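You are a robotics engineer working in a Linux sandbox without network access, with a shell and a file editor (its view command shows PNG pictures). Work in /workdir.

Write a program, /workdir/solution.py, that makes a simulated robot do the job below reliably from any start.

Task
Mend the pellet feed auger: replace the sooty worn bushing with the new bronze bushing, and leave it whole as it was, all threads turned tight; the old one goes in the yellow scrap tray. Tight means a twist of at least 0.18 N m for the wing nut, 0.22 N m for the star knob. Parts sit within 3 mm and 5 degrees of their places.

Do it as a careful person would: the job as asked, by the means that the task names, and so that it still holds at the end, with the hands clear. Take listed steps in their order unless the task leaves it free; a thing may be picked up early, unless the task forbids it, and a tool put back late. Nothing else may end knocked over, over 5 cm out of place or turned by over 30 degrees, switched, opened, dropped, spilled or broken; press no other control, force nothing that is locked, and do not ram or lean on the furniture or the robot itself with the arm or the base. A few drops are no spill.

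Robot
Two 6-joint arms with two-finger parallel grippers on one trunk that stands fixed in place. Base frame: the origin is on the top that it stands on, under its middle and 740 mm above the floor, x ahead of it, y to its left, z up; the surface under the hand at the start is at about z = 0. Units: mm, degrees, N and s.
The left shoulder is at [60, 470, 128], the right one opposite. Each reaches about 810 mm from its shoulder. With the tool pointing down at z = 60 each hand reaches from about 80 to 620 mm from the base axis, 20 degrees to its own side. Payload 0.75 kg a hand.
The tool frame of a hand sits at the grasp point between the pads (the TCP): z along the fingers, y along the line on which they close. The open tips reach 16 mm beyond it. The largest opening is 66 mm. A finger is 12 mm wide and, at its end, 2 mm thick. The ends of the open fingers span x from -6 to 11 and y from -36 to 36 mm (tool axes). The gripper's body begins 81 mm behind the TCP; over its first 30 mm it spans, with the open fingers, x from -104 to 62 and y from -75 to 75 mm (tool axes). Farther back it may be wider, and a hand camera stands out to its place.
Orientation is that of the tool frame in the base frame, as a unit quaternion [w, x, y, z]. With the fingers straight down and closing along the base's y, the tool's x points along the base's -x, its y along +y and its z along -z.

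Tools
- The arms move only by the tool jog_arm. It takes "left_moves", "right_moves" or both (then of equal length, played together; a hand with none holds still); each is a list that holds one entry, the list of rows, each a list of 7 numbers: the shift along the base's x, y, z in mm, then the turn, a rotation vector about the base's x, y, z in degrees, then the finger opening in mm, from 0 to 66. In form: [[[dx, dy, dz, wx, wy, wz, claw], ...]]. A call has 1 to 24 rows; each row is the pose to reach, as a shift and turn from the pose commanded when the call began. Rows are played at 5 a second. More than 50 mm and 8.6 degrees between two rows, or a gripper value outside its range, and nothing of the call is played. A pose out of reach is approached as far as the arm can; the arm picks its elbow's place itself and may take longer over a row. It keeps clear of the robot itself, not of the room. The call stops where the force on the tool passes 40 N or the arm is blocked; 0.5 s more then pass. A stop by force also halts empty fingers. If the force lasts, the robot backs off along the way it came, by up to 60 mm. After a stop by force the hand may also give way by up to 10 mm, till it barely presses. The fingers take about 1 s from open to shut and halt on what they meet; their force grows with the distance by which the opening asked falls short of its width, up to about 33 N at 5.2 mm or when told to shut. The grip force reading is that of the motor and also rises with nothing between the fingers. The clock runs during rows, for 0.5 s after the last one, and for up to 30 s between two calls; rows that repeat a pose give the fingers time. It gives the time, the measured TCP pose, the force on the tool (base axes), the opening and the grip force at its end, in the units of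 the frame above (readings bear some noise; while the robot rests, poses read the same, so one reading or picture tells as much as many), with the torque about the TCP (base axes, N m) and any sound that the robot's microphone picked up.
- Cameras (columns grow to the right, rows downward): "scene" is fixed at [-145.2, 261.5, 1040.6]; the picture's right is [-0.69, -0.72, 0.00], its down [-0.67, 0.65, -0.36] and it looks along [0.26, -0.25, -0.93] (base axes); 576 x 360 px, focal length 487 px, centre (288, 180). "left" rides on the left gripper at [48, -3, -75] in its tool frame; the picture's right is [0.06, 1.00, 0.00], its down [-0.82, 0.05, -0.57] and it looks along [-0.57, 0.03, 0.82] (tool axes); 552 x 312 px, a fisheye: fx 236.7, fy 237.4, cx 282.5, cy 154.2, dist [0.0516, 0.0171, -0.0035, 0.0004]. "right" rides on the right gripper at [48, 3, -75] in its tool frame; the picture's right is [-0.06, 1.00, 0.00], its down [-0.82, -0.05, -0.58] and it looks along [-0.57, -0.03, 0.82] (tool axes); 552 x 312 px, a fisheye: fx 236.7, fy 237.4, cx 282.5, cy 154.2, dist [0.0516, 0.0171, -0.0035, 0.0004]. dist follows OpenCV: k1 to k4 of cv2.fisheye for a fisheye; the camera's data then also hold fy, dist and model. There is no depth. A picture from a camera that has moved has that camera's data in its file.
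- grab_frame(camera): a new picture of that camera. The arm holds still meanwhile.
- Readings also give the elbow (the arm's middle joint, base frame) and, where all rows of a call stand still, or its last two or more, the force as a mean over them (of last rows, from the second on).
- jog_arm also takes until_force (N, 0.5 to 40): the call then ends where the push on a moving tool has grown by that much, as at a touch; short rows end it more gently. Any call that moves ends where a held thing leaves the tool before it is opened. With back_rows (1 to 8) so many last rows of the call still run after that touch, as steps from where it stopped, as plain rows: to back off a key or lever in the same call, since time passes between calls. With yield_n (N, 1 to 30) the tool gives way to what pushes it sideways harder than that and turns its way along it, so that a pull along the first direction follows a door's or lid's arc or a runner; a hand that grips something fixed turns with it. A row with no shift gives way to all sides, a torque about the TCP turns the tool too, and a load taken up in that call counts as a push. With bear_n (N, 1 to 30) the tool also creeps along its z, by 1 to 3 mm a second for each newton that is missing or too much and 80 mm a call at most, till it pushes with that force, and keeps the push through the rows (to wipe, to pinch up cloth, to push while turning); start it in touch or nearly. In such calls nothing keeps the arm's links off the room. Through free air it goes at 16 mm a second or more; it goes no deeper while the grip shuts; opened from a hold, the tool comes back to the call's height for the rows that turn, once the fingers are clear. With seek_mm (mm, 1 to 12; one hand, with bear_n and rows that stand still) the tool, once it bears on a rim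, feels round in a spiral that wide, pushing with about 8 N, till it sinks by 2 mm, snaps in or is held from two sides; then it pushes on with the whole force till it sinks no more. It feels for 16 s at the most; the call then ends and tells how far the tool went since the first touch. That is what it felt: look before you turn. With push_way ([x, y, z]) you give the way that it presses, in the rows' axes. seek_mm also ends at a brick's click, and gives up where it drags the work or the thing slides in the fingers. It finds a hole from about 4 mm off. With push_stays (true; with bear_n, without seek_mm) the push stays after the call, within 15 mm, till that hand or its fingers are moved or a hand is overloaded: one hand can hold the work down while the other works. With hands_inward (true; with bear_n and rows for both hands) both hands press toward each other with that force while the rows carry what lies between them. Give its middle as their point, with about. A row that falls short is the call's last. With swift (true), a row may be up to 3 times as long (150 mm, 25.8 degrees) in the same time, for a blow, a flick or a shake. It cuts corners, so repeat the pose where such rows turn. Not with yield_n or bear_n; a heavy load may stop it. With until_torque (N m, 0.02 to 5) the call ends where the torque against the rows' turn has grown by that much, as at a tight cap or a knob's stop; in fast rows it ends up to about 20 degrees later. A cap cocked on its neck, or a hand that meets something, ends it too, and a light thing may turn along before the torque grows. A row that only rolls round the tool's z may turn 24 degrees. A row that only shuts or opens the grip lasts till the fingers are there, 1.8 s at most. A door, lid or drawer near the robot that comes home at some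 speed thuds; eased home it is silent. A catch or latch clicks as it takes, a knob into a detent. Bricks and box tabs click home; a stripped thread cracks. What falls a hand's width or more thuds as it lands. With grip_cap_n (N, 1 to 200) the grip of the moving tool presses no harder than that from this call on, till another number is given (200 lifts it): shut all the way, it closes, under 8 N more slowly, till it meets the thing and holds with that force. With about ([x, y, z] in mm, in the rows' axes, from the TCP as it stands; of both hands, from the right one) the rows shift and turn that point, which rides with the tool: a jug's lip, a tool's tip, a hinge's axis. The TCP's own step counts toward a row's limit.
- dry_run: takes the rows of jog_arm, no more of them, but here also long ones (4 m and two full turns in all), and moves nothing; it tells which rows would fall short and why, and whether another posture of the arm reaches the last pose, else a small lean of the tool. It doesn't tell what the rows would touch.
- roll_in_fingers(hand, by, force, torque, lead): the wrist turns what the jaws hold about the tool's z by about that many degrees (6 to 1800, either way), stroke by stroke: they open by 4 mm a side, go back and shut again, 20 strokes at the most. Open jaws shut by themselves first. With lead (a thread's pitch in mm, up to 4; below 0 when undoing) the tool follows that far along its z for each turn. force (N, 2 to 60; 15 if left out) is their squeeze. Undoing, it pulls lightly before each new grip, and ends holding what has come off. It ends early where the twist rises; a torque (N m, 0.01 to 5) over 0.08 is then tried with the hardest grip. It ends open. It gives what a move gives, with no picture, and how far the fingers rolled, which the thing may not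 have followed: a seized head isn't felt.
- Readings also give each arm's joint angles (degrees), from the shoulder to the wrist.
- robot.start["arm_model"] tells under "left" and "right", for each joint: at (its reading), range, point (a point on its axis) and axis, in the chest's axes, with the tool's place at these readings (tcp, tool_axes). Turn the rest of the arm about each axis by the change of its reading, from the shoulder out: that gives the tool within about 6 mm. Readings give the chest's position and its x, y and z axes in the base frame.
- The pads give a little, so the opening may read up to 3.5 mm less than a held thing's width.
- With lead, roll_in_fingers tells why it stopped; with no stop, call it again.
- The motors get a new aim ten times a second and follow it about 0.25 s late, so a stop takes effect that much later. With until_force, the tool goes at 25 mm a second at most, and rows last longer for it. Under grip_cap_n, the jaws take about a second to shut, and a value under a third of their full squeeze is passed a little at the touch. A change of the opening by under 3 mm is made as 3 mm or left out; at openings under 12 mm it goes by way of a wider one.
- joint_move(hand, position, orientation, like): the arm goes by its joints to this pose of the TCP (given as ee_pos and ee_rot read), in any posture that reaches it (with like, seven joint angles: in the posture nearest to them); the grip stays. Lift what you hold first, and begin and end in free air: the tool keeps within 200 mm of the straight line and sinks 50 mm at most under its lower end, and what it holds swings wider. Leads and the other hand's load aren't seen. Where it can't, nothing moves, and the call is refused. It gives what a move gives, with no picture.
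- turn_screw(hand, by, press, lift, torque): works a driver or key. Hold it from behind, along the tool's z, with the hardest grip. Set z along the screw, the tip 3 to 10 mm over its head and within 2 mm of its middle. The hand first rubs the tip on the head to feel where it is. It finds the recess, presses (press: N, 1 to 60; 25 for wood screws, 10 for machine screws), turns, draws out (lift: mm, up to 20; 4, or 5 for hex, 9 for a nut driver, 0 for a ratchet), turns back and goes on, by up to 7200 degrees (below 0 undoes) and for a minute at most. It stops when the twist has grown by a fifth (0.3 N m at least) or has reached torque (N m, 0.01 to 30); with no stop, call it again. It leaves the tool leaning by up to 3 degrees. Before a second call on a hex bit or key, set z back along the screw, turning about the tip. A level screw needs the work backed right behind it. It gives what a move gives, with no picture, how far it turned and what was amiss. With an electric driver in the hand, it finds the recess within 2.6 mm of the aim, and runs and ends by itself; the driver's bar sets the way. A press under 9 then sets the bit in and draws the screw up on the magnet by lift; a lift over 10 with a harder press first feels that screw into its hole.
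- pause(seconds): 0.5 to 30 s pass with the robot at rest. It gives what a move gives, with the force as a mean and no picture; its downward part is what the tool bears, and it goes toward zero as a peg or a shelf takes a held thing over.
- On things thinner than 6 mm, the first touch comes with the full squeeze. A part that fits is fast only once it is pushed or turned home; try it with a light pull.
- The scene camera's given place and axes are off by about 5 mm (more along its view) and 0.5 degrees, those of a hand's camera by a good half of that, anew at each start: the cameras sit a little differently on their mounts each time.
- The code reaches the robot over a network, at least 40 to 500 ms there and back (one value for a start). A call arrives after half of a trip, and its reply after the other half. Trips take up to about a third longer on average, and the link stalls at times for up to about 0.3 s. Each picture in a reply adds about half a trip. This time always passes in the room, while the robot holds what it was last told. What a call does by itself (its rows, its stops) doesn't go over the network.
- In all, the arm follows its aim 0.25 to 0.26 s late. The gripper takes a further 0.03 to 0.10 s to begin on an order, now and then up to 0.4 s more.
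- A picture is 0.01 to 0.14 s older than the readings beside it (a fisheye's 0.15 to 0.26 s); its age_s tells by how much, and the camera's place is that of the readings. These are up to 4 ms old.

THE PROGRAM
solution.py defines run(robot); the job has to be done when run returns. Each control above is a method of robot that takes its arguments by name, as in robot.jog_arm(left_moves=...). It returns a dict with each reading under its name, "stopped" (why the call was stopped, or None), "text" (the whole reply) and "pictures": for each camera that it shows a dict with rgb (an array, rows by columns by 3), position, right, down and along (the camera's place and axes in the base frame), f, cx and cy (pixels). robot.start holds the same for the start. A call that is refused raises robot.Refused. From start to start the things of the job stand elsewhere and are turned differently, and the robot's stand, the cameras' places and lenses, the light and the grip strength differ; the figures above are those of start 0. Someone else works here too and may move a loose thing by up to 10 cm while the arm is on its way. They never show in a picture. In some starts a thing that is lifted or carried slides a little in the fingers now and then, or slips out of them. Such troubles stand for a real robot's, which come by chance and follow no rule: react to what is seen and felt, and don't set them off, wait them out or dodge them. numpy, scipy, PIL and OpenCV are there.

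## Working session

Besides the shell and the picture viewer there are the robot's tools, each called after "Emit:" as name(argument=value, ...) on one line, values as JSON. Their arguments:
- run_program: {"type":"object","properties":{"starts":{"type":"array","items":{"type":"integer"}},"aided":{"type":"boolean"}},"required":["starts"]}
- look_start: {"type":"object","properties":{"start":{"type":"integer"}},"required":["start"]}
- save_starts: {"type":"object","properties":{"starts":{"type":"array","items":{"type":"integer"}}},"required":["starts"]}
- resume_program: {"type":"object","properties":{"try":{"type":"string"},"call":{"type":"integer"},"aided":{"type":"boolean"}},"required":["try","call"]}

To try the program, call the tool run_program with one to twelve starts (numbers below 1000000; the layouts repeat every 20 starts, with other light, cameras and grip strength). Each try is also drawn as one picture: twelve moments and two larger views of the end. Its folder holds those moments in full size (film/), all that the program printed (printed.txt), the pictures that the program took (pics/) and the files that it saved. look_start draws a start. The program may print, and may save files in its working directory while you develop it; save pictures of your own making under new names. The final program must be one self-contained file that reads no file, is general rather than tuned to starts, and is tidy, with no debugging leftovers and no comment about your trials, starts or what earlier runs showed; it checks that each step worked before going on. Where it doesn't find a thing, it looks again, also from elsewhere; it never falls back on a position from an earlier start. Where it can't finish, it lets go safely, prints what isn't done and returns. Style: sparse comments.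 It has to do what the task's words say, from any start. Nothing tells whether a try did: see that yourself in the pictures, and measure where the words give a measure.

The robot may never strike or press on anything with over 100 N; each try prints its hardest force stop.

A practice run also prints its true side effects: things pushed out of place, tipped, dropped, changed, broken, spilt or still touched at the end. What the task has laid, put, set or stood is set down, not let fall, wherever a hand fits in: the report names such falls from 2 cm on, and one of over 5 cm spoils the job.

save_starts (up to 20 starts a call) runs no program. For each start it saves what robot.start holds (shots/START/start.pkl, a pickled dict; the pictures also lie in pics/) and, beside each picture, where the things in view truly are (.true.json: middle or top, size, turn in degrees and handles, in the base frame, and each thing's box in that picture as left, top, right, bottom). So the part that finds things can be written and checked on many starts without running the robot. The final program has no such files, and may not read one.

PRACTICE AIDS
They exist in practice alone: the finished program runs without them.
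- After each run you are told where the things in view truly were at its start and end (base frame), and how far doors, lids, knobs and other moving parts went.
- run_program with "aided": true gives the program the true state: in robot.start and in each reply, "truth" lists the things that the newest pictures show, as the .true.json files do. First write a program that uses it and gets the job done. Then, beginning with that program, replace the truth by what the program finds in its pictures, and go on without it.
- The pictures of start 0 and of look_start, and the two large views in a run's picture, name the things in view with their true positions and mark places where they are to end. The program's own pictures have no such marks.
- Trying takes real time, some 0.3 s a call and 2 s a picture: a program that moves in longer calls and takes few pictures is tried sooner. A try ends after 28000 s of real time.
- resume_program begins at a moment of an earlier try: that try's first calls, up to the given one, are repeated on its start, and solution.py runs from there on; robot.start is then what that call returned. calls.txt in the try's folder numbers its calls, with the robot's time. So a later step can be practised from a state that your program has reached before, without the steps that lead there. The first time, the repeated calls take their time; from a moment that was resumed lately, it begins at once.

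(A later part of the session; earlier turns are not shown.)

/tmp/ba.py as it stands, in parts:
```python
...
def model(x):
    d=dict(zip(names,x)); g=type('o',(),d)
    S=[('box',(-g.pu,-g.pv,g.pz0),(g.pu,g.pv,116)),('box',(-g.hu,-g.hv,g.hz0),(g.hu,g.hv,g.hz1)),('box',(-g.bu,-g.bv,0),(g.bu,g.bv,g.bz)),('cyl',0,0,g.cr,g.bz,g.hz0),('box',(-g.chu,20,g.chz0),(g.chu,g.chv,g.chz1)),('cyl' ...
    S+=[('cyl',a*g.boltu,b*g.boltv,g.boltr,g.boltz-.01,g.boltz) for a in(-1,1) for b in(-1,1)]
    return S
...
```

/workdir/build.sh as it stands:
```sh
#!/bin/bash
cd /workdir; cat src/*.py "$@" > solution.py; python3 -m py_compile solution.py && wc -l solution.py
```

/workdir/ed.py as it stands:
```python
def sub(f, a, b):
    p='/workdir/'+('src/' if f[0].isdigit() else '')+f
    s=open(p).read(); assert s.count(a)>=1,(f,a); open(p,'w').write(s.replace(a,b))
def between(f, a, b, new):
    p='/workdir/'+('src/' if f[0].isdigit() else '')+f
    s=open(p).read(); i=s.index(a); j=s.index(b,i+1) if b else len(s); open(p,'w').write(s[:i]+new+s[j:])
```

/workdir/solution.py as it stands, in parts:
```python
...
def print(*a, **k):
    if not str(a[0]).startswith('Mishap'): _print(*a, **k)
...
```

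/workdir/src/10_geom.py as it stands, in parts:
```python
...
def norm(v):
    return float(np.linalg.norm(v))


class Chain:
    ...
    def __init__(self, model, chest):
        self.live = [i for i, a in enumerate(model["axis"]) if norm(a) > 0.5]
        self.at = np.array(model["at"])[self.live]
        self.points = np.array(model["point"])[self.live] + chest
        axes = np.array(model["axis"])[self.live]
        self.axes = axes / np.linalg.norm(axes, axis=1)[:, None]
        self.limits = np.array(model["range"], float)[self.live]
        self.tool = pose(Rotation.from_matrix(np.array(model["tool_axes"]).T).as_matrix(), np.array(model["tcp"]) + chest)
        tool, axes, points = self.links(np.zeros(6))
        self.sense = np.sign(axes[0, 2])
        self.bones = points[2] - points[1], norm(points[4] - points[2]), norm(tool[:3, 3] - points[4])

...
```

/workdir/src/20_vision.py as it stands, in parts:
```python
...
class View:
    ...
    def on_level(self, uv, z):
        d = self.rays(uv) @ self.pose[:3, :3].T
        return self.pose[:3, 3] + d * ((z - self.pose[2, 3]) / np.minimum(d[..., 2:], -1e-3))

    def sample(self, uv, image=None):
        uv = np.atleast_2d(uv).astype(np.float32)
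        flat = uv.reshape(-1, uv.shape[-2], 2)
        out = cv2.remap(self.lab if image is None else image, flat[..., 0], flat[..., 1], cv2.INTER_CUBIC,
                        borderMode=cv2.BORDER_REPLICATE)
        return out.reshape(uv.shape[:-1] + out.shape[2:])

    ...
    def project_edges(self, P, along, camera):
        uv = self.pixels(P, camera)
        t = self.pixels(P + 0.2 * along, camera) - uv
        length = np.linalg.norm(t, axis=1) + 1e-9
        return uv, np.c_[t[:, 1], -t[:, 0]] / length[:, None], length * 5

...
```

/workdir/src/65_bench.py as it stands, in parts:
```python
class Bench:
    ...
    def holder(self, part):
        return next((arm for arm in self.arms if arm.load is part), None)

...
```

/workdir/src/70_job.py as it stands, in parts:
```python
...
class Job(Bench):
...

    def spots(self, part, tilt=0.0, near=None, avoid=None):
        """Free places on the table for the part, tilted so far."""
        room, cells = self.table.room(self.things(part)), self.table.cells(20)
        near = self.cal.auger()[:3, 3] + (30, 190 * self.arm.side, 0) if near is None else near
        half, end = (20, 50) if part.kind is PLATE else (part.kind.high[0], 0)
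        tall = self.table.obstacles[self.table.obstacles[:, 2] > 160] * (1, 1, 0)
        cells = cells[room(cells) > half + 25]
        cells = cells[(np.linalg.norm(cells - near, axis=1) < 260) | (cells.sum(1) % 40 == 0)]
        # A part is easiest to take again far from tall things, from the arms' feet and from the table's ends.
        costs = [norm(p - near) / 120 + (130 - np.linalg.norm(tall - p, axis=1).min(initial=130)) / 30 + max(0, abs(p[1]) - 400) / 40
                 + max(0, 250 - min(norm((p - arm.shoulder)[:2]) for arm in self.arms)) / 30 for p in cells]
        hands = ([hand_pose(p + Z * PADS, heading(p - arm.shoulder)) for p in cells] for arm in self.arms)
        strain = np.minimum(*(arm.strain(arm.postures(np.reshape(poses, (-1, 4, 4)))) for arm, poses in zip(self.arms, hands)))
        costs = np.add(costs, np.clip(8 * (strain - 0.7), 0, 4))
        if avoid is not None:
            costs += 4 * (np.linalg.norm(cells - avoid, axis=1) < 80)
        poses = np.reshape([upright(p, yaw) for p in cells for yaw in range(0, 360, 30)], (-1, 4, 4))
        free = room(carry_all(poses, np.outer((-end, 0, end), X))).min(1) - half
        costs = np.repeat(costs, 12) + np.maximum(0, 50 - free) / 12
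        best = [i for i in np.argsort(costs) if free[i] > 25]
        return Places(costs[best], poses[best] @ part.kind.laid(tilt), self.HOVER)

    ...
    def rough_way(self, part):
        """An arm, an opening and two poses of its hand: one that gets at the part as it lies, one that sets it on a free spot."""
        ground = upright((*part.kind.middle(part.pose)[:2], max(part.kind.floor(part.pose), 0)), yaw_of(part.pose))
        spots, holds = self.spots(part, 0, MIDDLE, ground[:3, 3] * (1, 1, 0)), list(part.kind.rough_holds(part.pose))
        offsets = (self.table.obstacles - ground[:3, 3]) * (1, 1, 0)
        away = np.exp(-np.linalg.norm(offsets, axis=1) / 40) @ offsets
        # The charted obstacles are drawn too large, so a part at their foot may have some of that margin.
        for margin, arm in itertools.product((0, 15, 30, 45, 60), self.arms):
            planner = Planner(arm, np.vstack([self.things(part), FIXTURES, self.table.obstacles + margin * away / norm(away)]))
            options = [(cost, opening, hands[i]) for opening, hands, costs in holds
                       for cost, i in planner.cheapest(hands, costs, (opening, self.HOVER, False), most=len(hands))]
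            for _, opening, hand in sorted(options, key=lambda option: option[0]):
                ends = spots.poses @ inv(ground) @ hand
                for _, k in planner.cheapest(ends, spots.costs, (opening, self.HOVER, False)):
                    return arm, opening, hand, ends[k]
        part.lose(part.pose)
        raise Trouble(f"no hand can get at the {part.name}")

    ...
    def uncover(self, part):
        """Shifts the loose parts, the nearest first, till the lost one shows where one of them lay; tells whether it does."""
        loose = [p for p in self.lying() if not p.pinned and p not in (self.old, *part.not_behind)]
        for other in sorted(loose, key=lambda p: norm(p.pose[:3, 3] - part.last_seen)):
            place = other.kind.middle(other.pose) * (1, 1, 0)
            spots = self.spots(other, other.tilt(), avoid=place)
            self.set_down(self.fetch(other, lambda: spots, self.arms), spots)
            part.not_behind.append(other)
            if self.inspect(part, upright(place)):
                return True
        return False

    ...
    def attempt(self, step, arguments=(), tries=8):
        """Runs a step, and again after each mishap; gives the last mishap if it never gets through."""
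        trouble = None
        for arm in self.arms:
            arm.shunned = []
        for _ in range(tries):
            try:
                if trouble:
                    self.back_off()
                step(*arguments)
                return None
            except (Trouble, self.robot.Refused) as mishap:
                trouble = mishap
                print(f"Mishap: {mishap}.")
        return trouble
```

```bash
cd /workdir && cat > a.py <<'EOF'
from ed import *
sub('70_job.py','''    def spots(self, part, tilt=0.0, near=None, avoid=None):
        """Free places on the table for the part, tilted so far."""''','''    def spots(self, part, tilt=0.0, near=None, avoid=()):
        """Free places on the table for the part, tilted so far, away from the places to avoid and from where others were lost."""''')
sub('70_job.py','''        if avoid is not None:
            costs += 4 * (np.linalg.norm(cells - avoid, axis=1) < 80)
''','''        for place in (*avoid, *(p.last_seen for p in self.parts if p.pose is None and not self.holder(p))):
            costs += 4 * (np.linalg.norm((cells - place)[:, :2], axis=1) < 80)
''')
sub('70_job.py','avoid=place)','avoid=[place])')
sub('70_job.py','MIDDLE, ground[:3, 3] * (1, 1, 0))','MIDDLE, [ground[:3, 3]])')
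sub('70_job.py','tries=8','tries=12')
EOF
python3 a.py; cat src/20_vision.py
```

```text
FINGER = np.array([(-34, 9, -72), (-22.4, 5.7, -40), (-2, 0, 16), (7.7, 0, 16), (7.7, 2.1, 16), (14.8, 17.4, -20),
                   (20, 19, -24), (20, 75, -24), (0, 95, -60), (-34, 60, -72)])
FINGER_EDGES = [((5.4, 0.06, 15.95), (-2.0, 0.06, 16.02), np.linspace(0.1, 0.75, 6)),
                ((-2.0, 0.06, 16.02), (-22.45, 5.73, -40), np.linspace(0.08, 0.9, 22)),
                ((15.94, 19.81, -25), (7.72, 2.1, 16), np.linspace(0.25, 0.92, 16))]


class View:
    """One picture with its lens."""

    def __init__(self, picture):
        self.rgb = picture["rgb"]
        self.height, self.width = self.rgb.shape[:2]
        self.f = np.array([picture["f"], picture.get("fy", picture["f"])])
        self.c = np.array([picture["cx"], picture["cy"]]) - 0.5
        self.k = picture.get("dist")
        axes = np.array([picture["right"], picture["down"], picture["along"]]).T
        self.read = pose(Rotation.from_matrix(axes).as_matrix(), picture["position"])
        self.pose = self.read
        self.lab = cv2.GaussianBlur(cv2.cvtColor(self.rgb.astype(np.float32) / 255, cv2.COLOR_RGB2LAB), (0, 0), 0.6)
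        self.masked = np.zeros((self.height, self.width), bool)

    def pixels(self, P, camera=None):
        C = carry(inv(self.pose if camera is None else camera), P)
        if self.k is None:
            return C[..., :2] / np.maximum(C[..., 2:], 1e-3) * self.f + self.c
        r = np.hypot(C[..., 0], C[..., 1]) + 1e-9
        t = np.arctan2(r, C[..., 2])
        return C[..., :2] * (t * self.stretch(t) / r)[..., None] * self.f + self.c

    def stretch(self, t):
        t2, k = t * t, self.k
        return 1 + t2 * (k[0] + t2 * (k[1] + t2 * (k[2] + t2 * k[3])))

    def rays(self, uv):
        """Unit rays in the camera's own axes."""
        m = (np.asarray(uv, float) - self.c) / self.f
        r = np.hypot(m[..., 0], m[..., 1]) + 1e-9
        t = np.arctan(r)
        if self.k is not None:
            for _ in range(8):
                t = r / self.stretch(t)
        return np.concatenate([m * (np.sin(t) / r)[..., None], np.cos(t)[..., None]], -1)

    def on_level(self, uv, z):
        d = self.rays(uv) @ self.pose[:3, :3].T
        return self.pose[:3, 3] + d * ((z - self.pose[2, 3]) / np.minimum(d[..., 2:], -1e-3))

    def sample(self, uv, image=None):
        uv = np.atleast_2d(uv).astype(np.float32)
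        flat = uv.reshape(-1, uv.shape[-2], 2)
        out = cv2.remap(self.lab if image is None else image, flat[..., 0], flat[..., 1], cv2.INTER_CUBIC,
                        borderMode=cv2.BORDER_REPLICATE)
        return out.reshape(uv.shape[:-1] + out.shape[2:])

    def clear(self, uv):
        i = np.round(uv).astype(int)
        ok = (i[..., 0] >= 0) & (i[..., 0] < self.width) & (i[..., 1] >= 0) & (i[..., 1] < self.height)
        ok[ok] = ~self.masked[i[ok][:, 1], i[ok][:, 0]]
        return ok

    def mask_fingers(self, mount, opening):
        t = np.linspace(0, 1, 8, endpoint=False)[:, None, None]
        outline = (FINGER + t * (np.roll(FINGER, -1, 0) - FINGER)).transpose(1, 0, 2).reshape(-1, 3) + Y * opening / 2
        mask = np.zeros((self.height, self.width), np.uint8)
        for side in (-1, 1):
            cv2.fillPoly(mask, [np.round(self.pixels(outline * (1, side, 1), mount)).astype(np.int32)], 1)
        rows, cols = np.mgrid[:self.height, :self.width]
        mask[np.hypot(cols - self.c[0], rows - self.c[1]) > 1.13 * self.f[0]] = 1
        mask[[0, -1]] = 1
        self.masked = cv2.dilate(mask, np.ones((5, 5), np.uint8)) > 0

    def project_edges(self, P, along, camera):
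        uv = self.pixels(P, camera)
        t = self.pixels(P + 0.2 * along, camera) - uv
        length = np.linalg.norm(t, axis=1) + 1e-9
        return uv, np.c_[t[:, 1], -t[:, 0]] / length[:, None], length * 5

    def edges_near(self, uv, normal, reach, rising=False):
        """Offsets and strengths of the three strongest edges along each normal."""
        t = np.arange(-reach - 1, reach + 1.1, 0.5)
        line = uv[:, None] + t[None, :, None] * normal[:, None]
        side = np.c_[-normal[:, 1], normal[:, 0]][:, None]
        profile = sum(self.sample(line + k * side) for k in (-1, 0, 1)) / 3
        slope = profile[:, 2:] - profile[:, :-2]
        g = np.maximum(slope[..., 0], 0) if rising else np.linalg.norm(slope, axis=2)
        a, b, c = g[:, :-2], g[:, 1:-1], g[:, 2:]
        peak = np.where((b > a) & (b >= c), b, 0)
        offset = t[2:-2] + 0.25 * (a - c) / np.minimum(a - 2 * b + c, -1e-6)
        best = np.argsort(-peak, 1)[:, :3]
        return np.take_along_axis(offset, best, 1), np.take_along_axis(peak, best, 1)

    def contrasts(self):
        """For each of 12 directions, how much of an edge lies across it at each pixel."""
        gx, gy = (cv2.Sobel(self.lab, cv2.CV_32F, i, 1 - i) / 8 for i in (1, 0))
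        maps = []
        for a in np.arange(12) * np.pi / 12:
            c, s = np.cos(a), np.sin(a)
            g = np.clip(np.linalg.norm(gx * c + gy * s, axis=2) - np.linalg.norm(gy * c - gx * s, axis=2), 0, None)
            g = np.where(self.masked, 0.1, g / (g + 2)).astype(np.float32)
            maps.append(cv2.GaussianBlur(g, (0, 0), 1.5))
        return np.array(maps)

    def contrast(self, P, along, camera, shifts):
        """The mean contrast that these edges meet when moved by each of the shifts, in pixels."""
        uv, normal, _ = self.project_edges(P, along, camera)
        bins = np.round(np.arctan2(normal[:, 1], normal[:, 0]) / np.pi * 12).astype(int) % 12
        x, y = (np.clip(np.round(uv[:, i] + shifts[:, i, None]).astype(int), 0, size - 1) for i, size in enumerate((self.width, self.height)))
        return self.contrasts[bins, y, x].mean(1)

    def best_turn(self, P, along, camera, reach):
        """The turn of the camera, by up to reach pixels, that lays these edges on the most contrast."""
        shifts, middle = square(reach, 1), np.median(self.pixels(P, camera), 0)
        best = shifts[self.contrast(P, along, camera, shifts).argmax()]
        return pose(rot(np.degrees(np.cross(self.rays(middle + best), self.rays(middle)))))


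class Solid:
    """An upright prism: a round one, or one over a polygon. Plain solids hide edges but offer none."""

    def __init__(self, z0, z1, centre=(0, 0), radius=None, outline=None, plain=False, bore=0.0, rims=(0, 1), uprights=True):
        self.z, self.centre, self.radius, self.bore = (z0, z1), np.array(centre, float), radius, bore
        self.outline = None if outline is None else np.array(outline, float) + self.centre
        self.plain, self.rims, self.uprights = plain, rims, uprights

    def edges(self, eye, step):
        points, along = [], []

        def line(a, b):
            a, b = np.array(a, float), np.array(b, float)
            n = max(1, round(norm(b - a) / step))
            points.append(a + (np.arange(n)[:, None] + 0.5) / n * (b - a))
            along.append(np.tile((b - a) / norm(b - a), (n, 1)))

        def circle(radius, z):
            a = np.linspace(0, 2 * np.pi, max(12, int(2 * np.pi * radius / step)), endpoint=False)
            points.append(np.c_[self.centre + radius * np.c_[np.cos(a), np.sin(a)], 0 * a + z])
            along.append(np.c_[-np.sin(a), np.cos(a), 0 * a])

        for z in (self.z[i] for i in self.rims):
            if self.outline is None:
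                circle(self.radius, z)
            else:
                for a, b in zip(self.outline, np.roll(self.outline, -1, 0)):
                    line((*a, z), (*b, z))
        if self.bore:
            circle(self.bore, self.z[int(eye[2] > self.z[0])])
        corners = self.outline
        if corners is None:
            d = eye[:2] - self.centre
            a = np.arctan2(d[1], d[0]) + np.array([-1, 1]) * np.arccos(min(1, self.radius / (norm(d) + 1e-6)))
            corners = self.centre + self.radius * np.c_[np.cos(a), np.sin(a)]
        elif self.radius:
            facing = np.linalg.det(np.stack([np.roll(corners, -1, 0) - corners, eye[:2] - corners], 1)) > 0
            corners = corners[facing != np.roll(facing, 1)]
        for c in corners if self.uprights else ():
            line((*c, self.z[0]), (*c, self.z[1]))
        return np.vstack(points), np.vstack(along)

    def points(self, step=6.0):
        """Points all over its walls and its top."""
        if self.outline is None:
            a = np.linspace(0, 2 * np.pi, max(8, int(2 * np.pi * self.radius / step)), endpoint=False)
            rim = self.centre + self.radius * np.c_[np.cos(a), np.sin(a)]
        else:
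            rim = np.vstack([np.linspace(a, b, 1 + int(norm(b - a) / step), endpoint=False)
                             for a, b in zip(self.outline, np.roll(self.outline, -1, 0))])
        top = np.mgrid[rim[:, 0].min():rim[:, 0].max():step * 1.5, rim[:, 1].min():rim[:, 1].max():step * 1.5].reshape(2, -1).T
        if self.outline is None:
            top = top[np.linalg.norm(top - self.centre, axis=1) < self.radius]
        levels = np.linspace(*self.z, 2 + int((self.z[1] - self.z[0]) / step / 2))
        return np.vstack([np.c_[xy, np.full(len(xy), z)] for xy, z in [(top, self.z[1]), *((rim, z) for z in levels)]])

    def hides(self, P, eye, skin=0.3):
        D = eye - P
        D = np.where(np.abs(D) < 1e-6, 1e-6, D)
        a, b = (self.z[0] + skin - P[:, 2]) / D[:, 2], (self.z[1] - skin - P[:, 2]) / D[:, 2]
        near, far = np.maximum(np.minimum(a, b), 0), np.minimum(np.maximum(a, b), 1)
        if self.radius is None:
            a = (self.outline.min(0) + skin - P[:, :2]) / D[:, :2]
            b = (self.outline.max(0) - skin - P[:, :2]) / D[:, :2]
            return np.minimum(far, np.maximum(a, b).min(1)) > np.maximum(near, np.minimum(a, b).max(1))
        o = P[:, :2] - self.centre
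        A, B = (D[:, :2] ** 2).sum(1), (o * D[:, :2]).sum(1)
        root = np.sqrt(np.maximum(B * B - A * ((o * o).sum(1) - (self.radius - skin) ** 2), 0))
        return np.minimum(far, (root - B) / A) > np.maximum(near, (-root - B) / A)


class Wire:
    """An edge that hides nothing."""

    plain = False

    def __init__(self, points):
        self.points = np.array(points, float)

    def edges(self, eye, step):
        along = np.gradient(self.points, axis=0)
        return self.points, along / np.linalg.norm(along, axis=1)[:, None]

    def hides(self, P, eye, skin):
        return np.zeros(len(P), bool)


class Fin:
    """A thin plate in the x-z plane. Its outline is convex and open at its root."""

    plain = False

    def __init__(self, corners, half):
        self.outline = np.vstack([np.linspace(a, b, round(norm(b - a) / 1.6), endpoint=False) for a, b in zip(corners, corners[1:])])
        self.points, self.half = np.insert(self.outline, 1, 0, 1), half

    def edges(self, eye, step):
        P, along = self.points, np.gradient(self.points, axis=0)
        along /= np.linalg.norm(along, axis=1)[:, None]
        across = np.cross(along, Y)
        facing = ((eye - P) * across).sum(1) * ((P - P.mean(0)) * across).sum(1) > 0
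        seen = np.r_[facing | (eye[1] > self.half), facing | (eye[1] < -self.half)]
        return np.vstack([P + Y * self.half, P - Y * self.half])[seen], np.vstack([along, along])[seen]

    def hides(self, P, eye, skin):
        share = P[:, 1] / (P[:, 1] - eye[1] + 1e-9)
        offsets, sides = (P + (eye - P) * share[:, None])[:, None, ::2] - self.outline, np.roll(self.outline, -1, 0) - self.outline
        left = sides[:, 0] * offsets[..., 1] > sides[:, 1] * offsets[..., 0]
        return (share > 0) & (left.all(1) | ~left.any(1)) & ~np.isclose(np.abs(P[:, 1]), self.half)


def ring(radius, z0, z1, centre=(0, 0), **options):
    """A round solid of which only the top rim shows."""
    return Solid(z0, z1, centre, radius, rims=(1,), uprights=False, **options)


def block(x0, x1, y0, y1, z0, z1, **options):
    return Solid(z0, z1, outline=[(x0, y0), (x1, y0), (x1, y1), (x0, y1)], **options)


def lobed(count, radius, depth, points):
    a = np.linspace(0, 2 * np.pi, count * points, endpoint=False)
    return (radius - depth * (1 - np.cos(count * a)) / 2)[:, None] * np.c_[np.cos(a), np.sin(a)]


def rounded(x, y, radius):
    a = np.radians([0, 45, 90])
    corner = np.c_[x - radius + radius * np.cos(a), y - radius + radius * np.sin(a)]
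    return np.vstack([corner, corner[::-1] * (-1, 1), -corner, corner[::-1] * (1, -1)])


def seen_edges(view, solids, camera, others=(), step=2.0):
    """Edge points of the solids that this camera sees; others are (solids, their pose in the same frame)."""
    eye = camera[:3, 3]
    P, along = (np.vstack(a) for a in zip(*(s.edges(eye, step) for s in solids if not s.plain)))
    uv, normal, length = view.project_edges(P, along, camera)
    ok = view.clear(uv) & (length > 0.2)
    for shape, T in [(solids, np.eye(4)), *others]:
        local, local_eye = carry(inv(T), P), carry(inv(T), eye)
        for s in shape:
            ok &= ~s.hides(local, local_eye, 0.3 if shape is solids else -0.5)
    return P[ok], along[ok]


def fit_edges(view, edges, camera_at, prior, reaches, noise=1.2, rising=False, start=0.0):
    """Fits the parameters d of camera_at(d) so that edges(camera) meet the picture's.

    Gives d, its covariance, the share of edge points that were met, and their number."""
    d, weight = np.zeros(len(prior)) + start, np.linalg.inv(prior)
    spread, share, count = prior, 0.0, 0
    for reach in reaches:
        camera = camera_at(d)
        P, along = edges(camera)
        if len(P) < 8:
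            return d, prior, 0.0, 0
        uv, normal, _ = view.project_edges(P, along, camera)
        offset, strength = view.edges_near(uv, normal, reach, rising)
        w = np.clip((strength - 1) / 5, 0, 1) / (1 + (offset / max(reach / 3, 0.6)) ** 2) ** 2
        e, w = offset[np.arange(len(P)), w.argmax(1)], w.max(1)
        J = np.array([((view.pixels(P, camera_at(d + 0.01 * unit)) - uv) * normal).sum(1) * 100 for unit in np.eye(len(d))]).T
        spread = np.linalg.inv(J.T @ (J * w[:, None]) / noise ** 2 + weight)
        d = d + spread @ (J.T @ (w * e) / noise ** 2 - weight @ d)
        share, count = float(np.mean((np.abs(e) < 0.9) & (w > 0.08))), len(P)
    return d, spread, share, count


def fit_part(view, shape, guess, spread, reaches, others=(), camera=None, step=1.5):
    """The pose near the guess at which the shape's edges meet the picture's, and the share that do."""
    camera = view.pose if camera is None else camera
    around = [(solids, inv(guess) @ T) for solids, T in others]
    d, _, share, _ = fit_edges(view, lambda eye: seen_edges(view, shape, eye, around, step),
                               lambda d: inv(nudge(guess, d)) @ camera, spread, reaches, 0.8)
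    return nudge(guess, d), share


def likeness(view, shape, T, others):
    """How well the view bears out the shape at T, judged by its edges of the direction that shows least."""
    camera = inv(T) @ view.pose
    P, along = seen_edges(view, shape, camera, [(solids, inv(T) @ place) for solids, place in others], 1.5)
    if len(P) < 8:
        return 0.0
    uv, normal, length = view.project_edges(P, along, camera)
    at = uv + np.multiply.outer((-0.6, 0, 0.6), normal)
    across, lengthwise = (np.linalg.norm(view.sample(at + way) - view.sample(at - way), axis=2) for way in (normal, normal[:, ::-1] * (-1, 1)))
    edge = np.maximum(across - 1.5 * lengthwise, 0).max(0)
    weights = np.cos(np.arctan2(normal[:, 1:], normal[:, :1]) - np.arange(6) * np.pi / 6) ** 4 * np.minimum(length / 2, 1)[:, None]
    return float((edge / (edge + 3) @ weights / (weights.sum(0) + 2)).min())


def slide_into_place(views, shape, guess, shifts):
    """The guess, slid by that one of the level shifts with which the shape's edges meet the most contrast, and that contrast."""
    shifts, score = np.c_[shifts, np.zeros(len(shifts))], np.zeros(len(shifts))
    for view in views:
        camera = inv(guess) @ view.pose
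        P, along = seen_edges(view, shape, camera)
        if len(P) >= 8:
            middle = carry(guess, P.mean(0))
            score += view.contrast(P, along, camera, view.pixels(middle + shifts) - view.pixels(middle))
    return pose(p=shifts[score.argmax()]) @ guess, score.max()
```

```bash
cd /workdir && cat > a.py <<'EOF'
from ed import *
sub('70_job.py','except (Trouble, self.robot.Refused) as mishap:','except (Trouble, self.robot.Refused, ValueError, cv2.error) as mishap:')
EOF
python3 a.py; cat > unused.py <<'EOF'
import ast,collections,re
src=open('solution.py').read();tree=ast.parse(src)
names=collections.Counter(re.findall(r'[A-Za-z_]\w*',src))
for n in ast.walk(tree):
    if isinstance(n,(ast.FunctionDef,ast.ClassDef)) and names[n.name]<2: print('unused def',n.name)
    if isinstance(n,ast.FunctionDef):
        loads={m.id for m in ast.walk(n) if isinstance(m,ast.Name) and isinstance(m.ctx,ast.Load)}
        for m in ast.walk(n):
            if isinstance(m,ast.Name) and isinstance(m.ctx,ast.Store) and m.id not in loads and m.id!='_': print('unused local',n.name,m.id)
        for a in n.args.args:
            if a.arg not in loads and a.arg not in('self','_'): print('unused arg',n.name,a.arg)
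st={m.attr for m in ast.walk(tree) if isinstance(m,ast.Attribute) and isinstance(m.ctx,ast.Store)};ld={m.attr for m in ast.walk(tree) if isinstance(m,ast.Attribute) and isinstance(m.ctx,ast.Load)}
print('attrs',st-ld)
g={m.id for m in ast.walk(tree) if isinstance(m,ast.Name) and isinstance(m.ctx,ast.Store) and m.id.isupper()}
print('consts',[k for k in g if names[k]<2])
print('longest',sorted((len(l),i+1) for i,l in enumerate(src.split('\n')))[-8:])
EOF
./build.sh && python3 unused.py; (python3 plansim.py 80 81 84 89 > p1.txt 2>&1 & python3 plansim.py 92 94 97 > p2.txt 2>&1; wait); cat p1.txt p2.txt | cut -c1-330
```

```text
2147 solution.py
unused local seen_edges normal
unused def on_level
unused arg edges eye
unused arg edges step
unused arg hides eye
unused arg hides skin
unused arg edges step
unused arg hides skin
attrs {'limits'}
consts []
longest [(143, 451), (144, 1170), (144, 1441), (144, 1660), (145, 1105), (145, 1663), (149, 1531), (151, 1106)]
80 37s -15/-12>220,280; 45/-12>120,280; 15/-12>240,360; -15/-6>300,500; -90/36a0>280,-200; 90/-42>136,-214; 75/-12; -60/36a0; -0/-6; -120/-12; -30/-12; -120/-12;
81 33s 166/12>200,-260; -44/-18>280,-320; 136/12>260,-200; -179/18>340,-240; -89/-30c-6a0>360,-380; 16/-42>109,170; 90/-18; -120/-30c-6a0; 30/18; 60/12; 45/-18; 150/12;
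84 42s -45/-0>280,300; -60/-0>200,260; -45/-0>280,380; -30/-0>200,-40; -90/-0a0>280,500; -120/-24>285,-147; -75/-0; 30/-0a0; -90/-0; 180/-0; 30/-0; -150/-0;
89 42s -60/-0>220,280; -60/-0>300,340; -60/-0>300,240; -45/-0>380,400; -90/-0a0>460,420; -60/-24>177,-157; 60/-12 [D1 r10]; -90/-0a0; -0/-0; -30/-0; -30/-0; -30/-0;
92 50s 16/-12>200,280; 46/-12>120,280; -14/-18>200,220; 16/-12>200,360; -89/12c-6a0>320,520; -104/42>132,-203; 90/-12; -0/12c-6a0; -90/-12; 90/-12; -30/-12; -120/-12;
94 39s -46/-0>260,240; -76/-0>160,240; -61/-0>280,320; -46/-0>360,360; -91/-0a0>440,400; -91/18>165,-123; -95/30; -60/-0a0; -0/-0; -30/-0; -75/-0; -30/-0;
97 90s -45/-0>220,280; -60/-0>280,400; -60/-0>140,260; [D1 r7] -45/-0 [D1 r7]>360,460; -90/-0a0>480,440; -90/-24>179,-165; -160/-24; [D0 r-0] 90/-0a0; -0/-0; 90/-0 [D1 r7]; [D1 r6] 30/-0; -0/-0;
```

```bash
cd /workdir && cat > a.py <<'EOF'
from ed import *
between('20_vision.py','    def on_level(','    def sample(','')
sub('20_vision.py','''    uv, normal, length = view.project_edges(P, along, camera)
    ok = view''','''    uv, _, length = view.project_edges(P, along, camera)
    ok = view''')
sub('10_geom.py','''        self.limits = np.array(model["range"], float)[self.live]
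''','')
EOF
python3 a.py; ./build.sh && python3 unused.py | tail -3; cp solution.py old/solution_062.py; awk 'length>135 {print FILENAME": "FNR": "length}' src/*.py | wc -l
```

```text
2142 solution.py
attrs set()
consts []
longest [(143, 446), (144, 1165), (144, 1436), (144, 1655), (145, 1100), (145, 1658), (149, 1526), (151, 1101)]
14
```

Emit:
run_program(starts=[1012,1013,1014,1015,1016,1017,1018,1019,1020,1021,1022,1023])

```text
start 1012: the program ran to its end; ended at 545 s after 279 calls; force stops 0; side effects: auger plate is still touched; picture: runs/062_start1012/film.png
truly, at the start (base frame, mm): new bronze bushing middle [141.0, 191.0, 12.0], turned 27.0 degrees; retainer plate middle [135.0, 60.0, 111.0], turned -90.0 degrees; drive gear middle [135.0, 60.0, 143.0], turned -90.0 degrees; wing nut middle [135.0, 115.0, 126.0], turned -90.0 degrees; wing nut middle [135.0, 5.0, 126.0], turned -90.0 degrees; star knob middle [135.0, 60.0, 164.0], turned -90.0 degrees; yellow scrap tray inside top [130.0, -230.0, 4.0], turned -90.0 degrees; leaflet middle [361.0, 177.0, 133.0], turned -96.0 degrees; yellow scrap tray middle [130.0, -230.0, 13.0], turned -90.0 degrees
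truly, at the end (base frame, mm): new bronze bushing middle [141.0, 191.0, 12.0], turned 27.0 degrees; retainer plate middle [230.0, 393.0, 15.0], turned 59.0 degrees; drive gear middle [47.0, 218.0, 7.0], turned -121.0 degrees; wing nut middle [126.0, 259.0, 10.0], turned -26.0 degrees; wing nut middle [208.0, 213.0, 10.0], turned 119.0 degrees; star knob middle [190.0, 281.0, 15.0], turned -35.0 degrees; sooty worn bushing middle [135.0, 60.0, 94.0], turned -90.0 degrees; yellow scrap tray inside top [130.0, -230.0, 4.0], turned -90.0 degrees; leaflet middle [361.0, 177.0, 133.0], turned -96.0 degrees; enamel mug middle [500.0, 640.0, 40.0], turned 50.0 degrees
Mishap: something is in the way of the retainer plate.
Mishap: something is in the way of the retainer plate.
Mishap: no place for the retainer plate.
Mishap: no place for the retainer plate.
Mishap: no place for the retainer plate.
Mishap: no place for the retainer plate.
Mishap: no place for the retainer plate.
Mishap: no place for the retainer plate.
Mishap: no place for the retainer plate.
Mishap: no place for the retainer plate.
Mishap: no place for the retainer plate.
Mishap: no place for the retainer plate.
Mishap: no place for the retainer plate.
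Mishap: no place for the retainer plate.
Mishap: no place for the retainer plate.
Giving up, as no place for the retainer plate. Not done: take off the retainer plate; put the worn bushing in the tray; fit the new bushing; fit the retainer plate; fit the first wing nut; fit the second wing nut; fit the drive gear; fit the star knob; clear the hands.

start 1013: the program ran to its end; ended at 1667 s after 807 calls; force stops 0; side effects: none; picture: runs/062_start1013/film.png
truly, at the start (base frame, mm): new bronze bushing middle [364.0, 222.0, 12.0], turned 61.0 degrees; retainer plate middle [285.0, 110.0, 111.0], turned -90.0 degrees; drive gear middle [285.0, 110.0, 143.0], turned -90.0 degrees; wing nut middle [285.0, 165.0, 126.0], turned -90.0 degrees; wing nut middle [285.0, 55.0, 126.0], turned -90.0 degrees; star knob middle [285.0, 110.0, 164.0], turned -90.0 degrees; yellow scrap tray inside top [280.0, -180.0, 4.0], turned -90.0 degrees; leaflet middle [562.0, 78.0, 133.0], turned -96.0 degrees; yellow scrap tray middle [280.0, -180.0, 13.0], turned -90.0 degrees
truly, at the end (base frame, mm): retainer plate middle [286.0, 111.0, 111.0], turned -90.0 degrees; drive gear middle [285.0, 111.0, 143.0], turned -90.0 degrees; wing nut middle [285.0, 165.0, 126.0], turned -70.0 degrees; wing nut middle [285.0, 55.0, 126.0], turned -55.0 degrees; star knob middle [285.0, 110.0, 164.0], turned 61.0 degrees; sooty worn bushing middle [280.0, -146.0, 16.0], turned -24.0 degrees; yellow scrap tray inside top [280.0, -180.0, 4.0], turned -90.0 degrees
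Mishap: the new bushing slipped out of the fingers.
Mishap: the new bushing slipped out of the fingers.
The auger is mended and the worn bushing is in the tray.

start 1014: the program ran to its end; ended at 1162 s after 632 calls; force stops 0; side effects: none; picture: runs/062_start1014/film.png
truly, at the start (base frame, mm): new bronze bushing middle [129.0, 98.0, 12.0], turned -89.0 degrees; retainer plate middle [235.0, 60.0, 111.0], turned -90.0 degrees; drive gear middle [235.0, 60.0, 143.0], turned -90.0 degrees; wing nut middle [235.0, 115.0, 126.0], turned -90.0 degrees; wing nut middle [235.0, 5.0, 126.0], turned -90.0 degrees; star knob middle [235.0, 60.0, 164.0], turned -90.0 degrees; yellow scrap tray inside top [166.0, -105.0, 4.0], turned -121.0 degrees; leaflet middle [434.0, 33.0, 133.0], turned -106.0 degrees
truly, at the end (base frame, mm): retainer plate middle [235.0, 61.0, 111.0], turned -90.0 degrees; drive gear middle [235.0, 61.0, 143.0], turned -90.0 degrees; wing nut middle [235.0, 115.0, 126.0], turned 91.0 degrees; wing nut middle [235.0, 5.0, 126.0], turned -55.0 degrees; star knob middle [235.0, 60.0, 164.0], turned 32.0 degrees; sooty worn bushing middle [171.0, -118.0, 16.0], turned -136.0 degrees; yellow scrap tray inside top [166.0, -105.0, 4.0], turned -121.0 degrees
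Mishap: the star knob is not where it was.
The auger is mended and the worn bushing is in the tray.

start 1015: the program ran to its end; ended at 1132 s after 615 calls; force stops 0; side effects: none; picture: runs/062_start1015/film.png
truly, at the start (base frame, mm): new bronze bushing middle [233.0, -50.0, 12.0], turned -30.0 degrees; retainer plate middle [185.0, 110.0, 111.0], turned -90.0 degrees; drive gear middle [185.0, 110.0, 143.0], turned -90.0 degrees; wing nut middle [185.0, 165.0, 126.0], turned -90.0 degrees; wing nut middle [185.0, 55.0, 126.0], turned -90.0 degrees; star knob middle [185.0, 110.0, 164.0], turned -90.0 degrees; yellow scrap tray inside top [180.0, -180.0, 4.0], turned -90.0 degrees; leaflet middle [471.0, -8.0, 133.0], turned -101.0 degrees; yellow scrap tray middle [180.0, -180.0, 13.0], turned -90.0 degrees
truly, at the end (base frame, mm): retainer plate middle [185.0, 110.0, 111.0], turned 90.0 degrees; drive gear middle [185.0, 111.0, 143.0], turned -90.0 degrees; wing nut middle [185.0, 165.0, 126.0], turned -86.0 degrees; wing nut middle [185.0, 55.0, 126.0], turned 83.0 degrees; star knob middle [185.0, 110.0, 164.0], turned 28.0 degrees; sooty worn bushing middle [181.0, -154.0, 16.0], turned -106.0 degrees; yellow scrap tray inside top [180.0, -180.0, 4.0], turned -90.0 degrees
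Mishap: the retainer plate is not where it was.
The auger is mended and the worn bushing is in the tray.

start 1016: the program ran to its end; ended at 1365 s after 663 calls; force stops 0; side effects: none; picture: runs/062_start1016/film.png
truly, at the start (base frame, mm): new bronze bushing middle [108.0, -15.0, 12.0], turned 96.0 degrees; retainer plate middle [285.0, 110.0, 111.0], turned -90.0 degrees; drive gear middle [285.0, 110.0, 143.0], turned -90.0 degrees; wing nut middle [285.0, 165.0, 126.0], turned -90.0 degrees; wing nut middle [285.0, 55.0, 126.0], turned -90.0 degrees; star knob middle [285.0, 110.0, 164.0], turned -90.0 degrees; yellow scrap tray inside top [280.0, -180.0, 4.0], turned -90.0 degrees; leaflet middle [474.0, 128.0, 133.0], turned -82.0 degrees; yellow scrap tray middle [280.0, -180.0, 13.0], turned -90.0 degrees
truly, at the end (base frame, mm): retainer plate middle [285.0, 110.0, 111.0], turned -90.0 degrees; drive gear middle [285.0, 110.0, 143.0], turned -90.0 degrees; wing nut middle [285.0, 165.0, 126.0], turned -55.0 degrees; wing nut middle [285.0, 55.0, 126.0], turned 113.0 degrees; star knob middle [285.0, 110.0, 164.0], turned 45.0 degrees; sooty worn bushing middle [281.0, -140.0, 16.0], turned 116.0 degrees; yellow scrap tray inside top [280.0, -180.0, 4.0], turned -90.0 degrees
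Mishap: the new bushing slipped out of the fingers.
The auger is mended and the worn bushing is in the tray.

start 1017: the program ran to its end; ended at 1445 s after 639 calls; force stops 0; side effects: none; picture: runs/062_start1017/film.png
truly, at the start (base frame, mm): new bronze bushing middle [281.0, -33.0, 12.0], turned -115.0 degrees; retainer plate middle [185.0, 110.0, 111.0], turned -90.0 degrees; drive gear middle [185.0, 110.0, 143.0], turned -90.0 degrees; wing nut middle [185.0, 165.0, 126.0], turned -90.0 degrees; wing nut middle [185.0, 55.0, 126.0], turned -90.0 degrees; star knob middle [185.0, 110.0, 164.0], turned -90.0 degrees; yellow scrap tray inside top [180.0, -180.0, 4.0], turned -90.0 degrees; leaflet middle [429.0, 119.0, 133.0], turned -90.0 degrees; yellow scrap tray middle [180.0, -180.0, 13.0], turned -90.0 degrees
truly, at the end (base frame, mm): retainer plate middle [184.0, 111.0, 111.0], turned -90.0 degrees; drive gear middle [185.0, 110.0, 143.0], turned -90.0 degrees; wing nut middle [185.0, 165.0, 126.0], turned -90.0 degrees; wing nut middle [185.0, 55.0, 126.0], turned 123.0 degrees; star knob middle [185.0, 110.0, 164.0], turned 32.0 degrees; sooty worn bushing middle [178.0, -168.0, 16.0], turned 52.0 degrees; yellow scrap tray inside top [180.0, -180.0, 4.0], turned -90.0 degrees; enamel mug middle [550.0, 690.0, 40.0], turned 50.0 degrees; leaflet middle [429.0, 119.0, 133.0], turned -90.0 degrees
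The auger is mended and the worn bushing is in the tray.

start 1018: the program ran to its end; ended at 1127 s after 613 calls; force stops 0; side effects: none; picture: runs/062_start1018/film.png
truly, at the start (base frame, mm): new bronze bushing middle [186.0, 8.0, 12.0], turned 169.0 degrees; retainer plate middle [285.0, 110.0, 111.0], turned -90.0 degrees; drive gear middle [285.0, 110.0, 143.0], turned -90.0 degrees; wing nut middle [285.0, 165.0, 126.0], turned -90.0 degrees; wing nut middle [285.0, 55.0, 126.0], turned -90.0 degrees; star knob middle [285.0, 110.0, 164.0], turned -90.0 degrees; yellow scrap tray inside top [280.0, -180.0, 4.0], turned -90.0 degrees; yellow scrap tray middle [280.0, -180.0, 13.0], turned -90.0 degrees; leaflet middle [510.0, 46.0, 133.0], turned -106.0 degrees
truly, at the end (base frame, mm): retainer plate middle [285.0, 109.0, 111.0], turned -90.0 degrees; drive gear middle [285.0, 110.0, 143.0], turned -90.0 degrees; wing nut middle [285.0, 165.0, 126.0], turned -70.0 degrees; wing nut middle [285.0, 55.0, 126.0], turned -118.0 degrees; star knob middle [285.0, 110.0, 164.0], turned 43.0 degrees; sooty worn bushing middle [281.0, -157.0, 16.0], turned 115.0 degrees; yellow scrap tray inside top [280.0, -180.0, 4.0], turned -90.0 degrees
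The auger is mended and the worn bushing is in the tray.

start 1019: the program ran to its end; ended at 1144 s after 631 calls; force stops 0; side effects: none; picture: runs/062_start1019/film.png
truly, at the start (base frame, mm): new bronze bushing middle [297.0, 37.0, 12.0], turned -171.0 degrees; retainer plate middle [185.0, 110.0, 111.0], turned -90.0 degrees; drive gear middle [185.0, 110.0, 143.0], turned -90.0 degrees; wing nut middle [185.0, 165.0, 126.0], turned -90.0 degrees; wing nut middle [185.0, 55.0, 126.0], turned -90.0 degrees; star knob middle [185.0, 110.0, 164.0], turned -90.0 degrees; yellow scrap tray inside top [180.0, -180.0, 4.0], turned -90.0 degrees; leaflet middle [469.0, 21.0, 133.0], turned -101.0 degrees; yellow scrap tray middle [180.0, -180.0, 13.0], turned -90.0 degrees
truly, at the end (base frame, mm): retainer plate middle [185.0, 111.0, 111.0], turned -90.0 degrees; drive gear middle [185.0, 110.0, 143.0], turned -90.0 degrees; wing nut middle [185.0, 165.0, 126.0], turned -91.0 degrees; wing nut middle [185.0, 55.0, 126.0], turned 49.0 degrees; star knob middle [185.0, 110.0, 164.0], turned 46.0 degrees; sooty worn bushing middle [179.0, -155.0, 16.0], turned -56.0 degrees; yellow scrap tray inside top [180.0, -180.0, 4.0], turned -90.0 degrees
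The auger is mended and the worn bushing is in the tray.

start 1020: the program ran to its end; ended at 2693 s after 1706 calls; force stops 2, the hardest at 40 N; side effects: none; picture: runs/062_start1020/film.png
truly, at the start (base frame, mm): new bronze bushing middle [176.0, 203.0, 12.0], turned 128.0 degrees; retainer plate middle [135.0, 60.0, 111.0], turned -90.0 degrees; drive gear middle [135.0, 60.0, 143.0], turned -90.0 degrees; wing nut middle [135.0, 115.0, 126.0], turned -90.0 degrees; wing nut middle [135.0, 5.0, 126.0], turned -90.0 degrees; star knob middle [135.0, 60.0, 164.0], turned -90.0 degrees; yellow scrap tray inside top [130.0, -230.0, 4.0], turned -90.0 degrees; leaflet middle [380.0, 165.0, 133.0], turned -102.0 degrees; yellow scrap tray middle [130.0, -230.0, 13.0], turned -90.0 degrees
truly, at the end (base frame, mm): new bronze bushing middle [135.0, 59.0, 94.0], turned 23.0 degrees; retainer plate middle [283.0, -227.0, 5.0], turned -60.0 degrees; drive gear middle [115.0, 282.0, 7.0], turned 180.0 degrees; star knob middle [217.0, 279.0, 15.0], turned -60.0 degrees; sooty worn bushing middle [130.0, -218.0, 16.0], turned -121.0 degrees; yellow scrap tray inside top [130.0, -230.0, 4.0], turned -90.0 degrees; enamel mug middle [500.0, 640.0, 40.0], turned 50.0 degrees; leaflet middle [380.0, 165.0, 133.0], turned -102.0 degrees
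Mishap: the retainer plate does not go on.
Mishap: the retainer plate does not go on.
Mishap: the retainer plate does not go on.
Mishap: the retainer plate does not go on.
Mishap: the retainer plate does not go on.
Mishap: the retainer plate does not go on.
Mishap: the retainer plate does not go on.
Mishap: the retainer plate does not go on.
Mishap: the retainer plate does not go on.
Mishap: the retainer plate does not go down.
Mishap: the retainer plate does not go on.
Mishap: the retainer plate does not go on.
Giving up, as the retainer plate does not go on. Not done: fit the retainer plate; fit the first wing nut; fit the second wing nut; fit the drive gear; fit the star knob; clear the hands.

start 1021: the program ran to its end; ended at 1160 s after 604 calls; force stops 0; side effects: none; picture: runs/062_start1021/film.png
truly, at the start (base frame, mm): new bronze bushing middle [286.0, -25.0, 12.0], turned 1.0 degrees; retainer plate middle [115.0, -110.0, 111.0], turned 90.0 degrees; drive gear middle [115.0, -110.0, 143.0], turned 90.0 degrees; wing nut middle [115.0, -165.0, 126.0], turned 90.0 degrees; wing nut middle [115.0, -55.0, 126.0], turned 90.0 degrees; star knob middle [115.0, -110.0, 164.0], turned 90.0 degrees; yellow scrap tray inside top [120.0, 180.0, 4.0], turned 90.0 degrees
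truly, at the end (base frame, mm): new bronze bushing middle [114.0, -110.0, 94.0], turned -8.0 degrees; retainer plate middle [115.0, -109.0, 111.0], turned 90.0 degrees; drive gear middle [115.0, -109.0, 143.0], turned 90.0 degrees; wing nut middle [115.0, -165.0, 126.0], turned -88.0 degrees; wing nut middle [115.0, -55.0, 126.0], turned 127.0 degrees; star knob middle [115.0, -110.0, 164.0], turned -169.0 degrees; sooty worn bushing middle [120.0, 180.0, 16.0], turned 25.0 degrees; yellow scrap tray inside top [120.0, 180.0, 4.0], turned 90.0 degrees
Mishap: the star knob is cocked on its thread.
The auger is mended and the worn bushing is in the tray.

start 1022: the program ran to its end; ended at 1077 s after 592 calls; force stops 0; side effects: none; picture: runs/062_start1022/film.png
truly, at the start (base frame, mm): new bronze bushing middle [193.0, -47.0, 12.0], turned 150.0 degrees; retainer plate middle [285.0, 110.0, 111.0], turned -90.0 degrees; drive gear middle [285.0, 110.0, 143.0], turned -90.0 degrees; wing nut middle [285.0, 165.0, 126.0], turned -90.0 degrees; wing nut middle [285.0, 55.0, 126.0], turned -90.0 degrees; star knob middle [285.0, 110.0, 164.0], turned -90.0 degrees; yellow scrap tray inside top [280.0, -180.0, 4.0], turned -90.0 degrees; yellow scrap tray middle [280.0, -180.0, 13.0], turned -90.0 degrees; leaflet middle [576.0, 183.0, 133.0], turned -91.0 degrees
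truly, at the end (base frame, mm): retainer plate middle [286.0, 111.0, 111.0], turned -90.0 degrees; drive gear middle [285.0, 110.0, 143.0], turned -90.0 degrees; wing nut middle [285.0, 165.0, 126.0], turned -74.0 degrees; wing nut middle [285.0, 55.0, 126.0], turned -129.0 degrees; star knob middle [285.0, 110.0, 164.0], turned 43.0 degrees; sooty worn bushing middle [280.0, -146.0, 16.0], turned -22.0 degrees; yellow scrap tray inside top [280.0, -180.0, 4.0], turned -90.0 degrees
The auger is mended and the worn bushing is in the tray.

start 1023: the program ran to its end; ended at 1118 s after 642 calls; force stops 0; side effects: none; picture: runs/062_start1023/film.png
truly, at the start (base frame, mm): new bronze bushing middle [182.0, 14.0, 12.0], turned 159.0 degrees; retainer plate middle [285.0, 110.0, 111.0], turned -90.0 degrees; drive gear middle [285.0, 110.0, 143.0], turned -90.0 degrees; wing nut middle [285.0, 165.0, 126.0], turned -90.0 degrees; wing nut middle [285.0, 55.0, 126.0], turned -90.0 degrees; star knob middle [285.0, 110.0, 164.0], turned -90.0 degrees; yellow scrap tray inside top [280.0, -180.0, 4.0], turned -90.0 degrees; yellow scrap tray middle [280.0, -180.0, 13.0], turned -90.0 degrees; leaflet middle [567.0, 60.0, 133.0], turned -80.0 degrees
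truly, at the end (base frame, mm): retainer plate middle [284.0, 111.0, 111.0], turned -90.0 degrees; drive gear middle [285.0, 111.0, 143.0], turned -90.0 degrees; wing nut middle [285.0, 165.0, 126.0], turned -73.0 degrees; wing nut middle [285.0, 55.0, 126.0], turned -89.0 degrees; star knob middle [285.0, 110.0, 164.0], turned 47.0 degrees; sooty worn bushing middle [281.0, -141.0, 16.0], turned 90.0 degrees; yellow scrap tray inside top [280.0, -180.0, 4.0], turned -90.0 degrees
The auger is mended and the worn bushing is in the tray.
```

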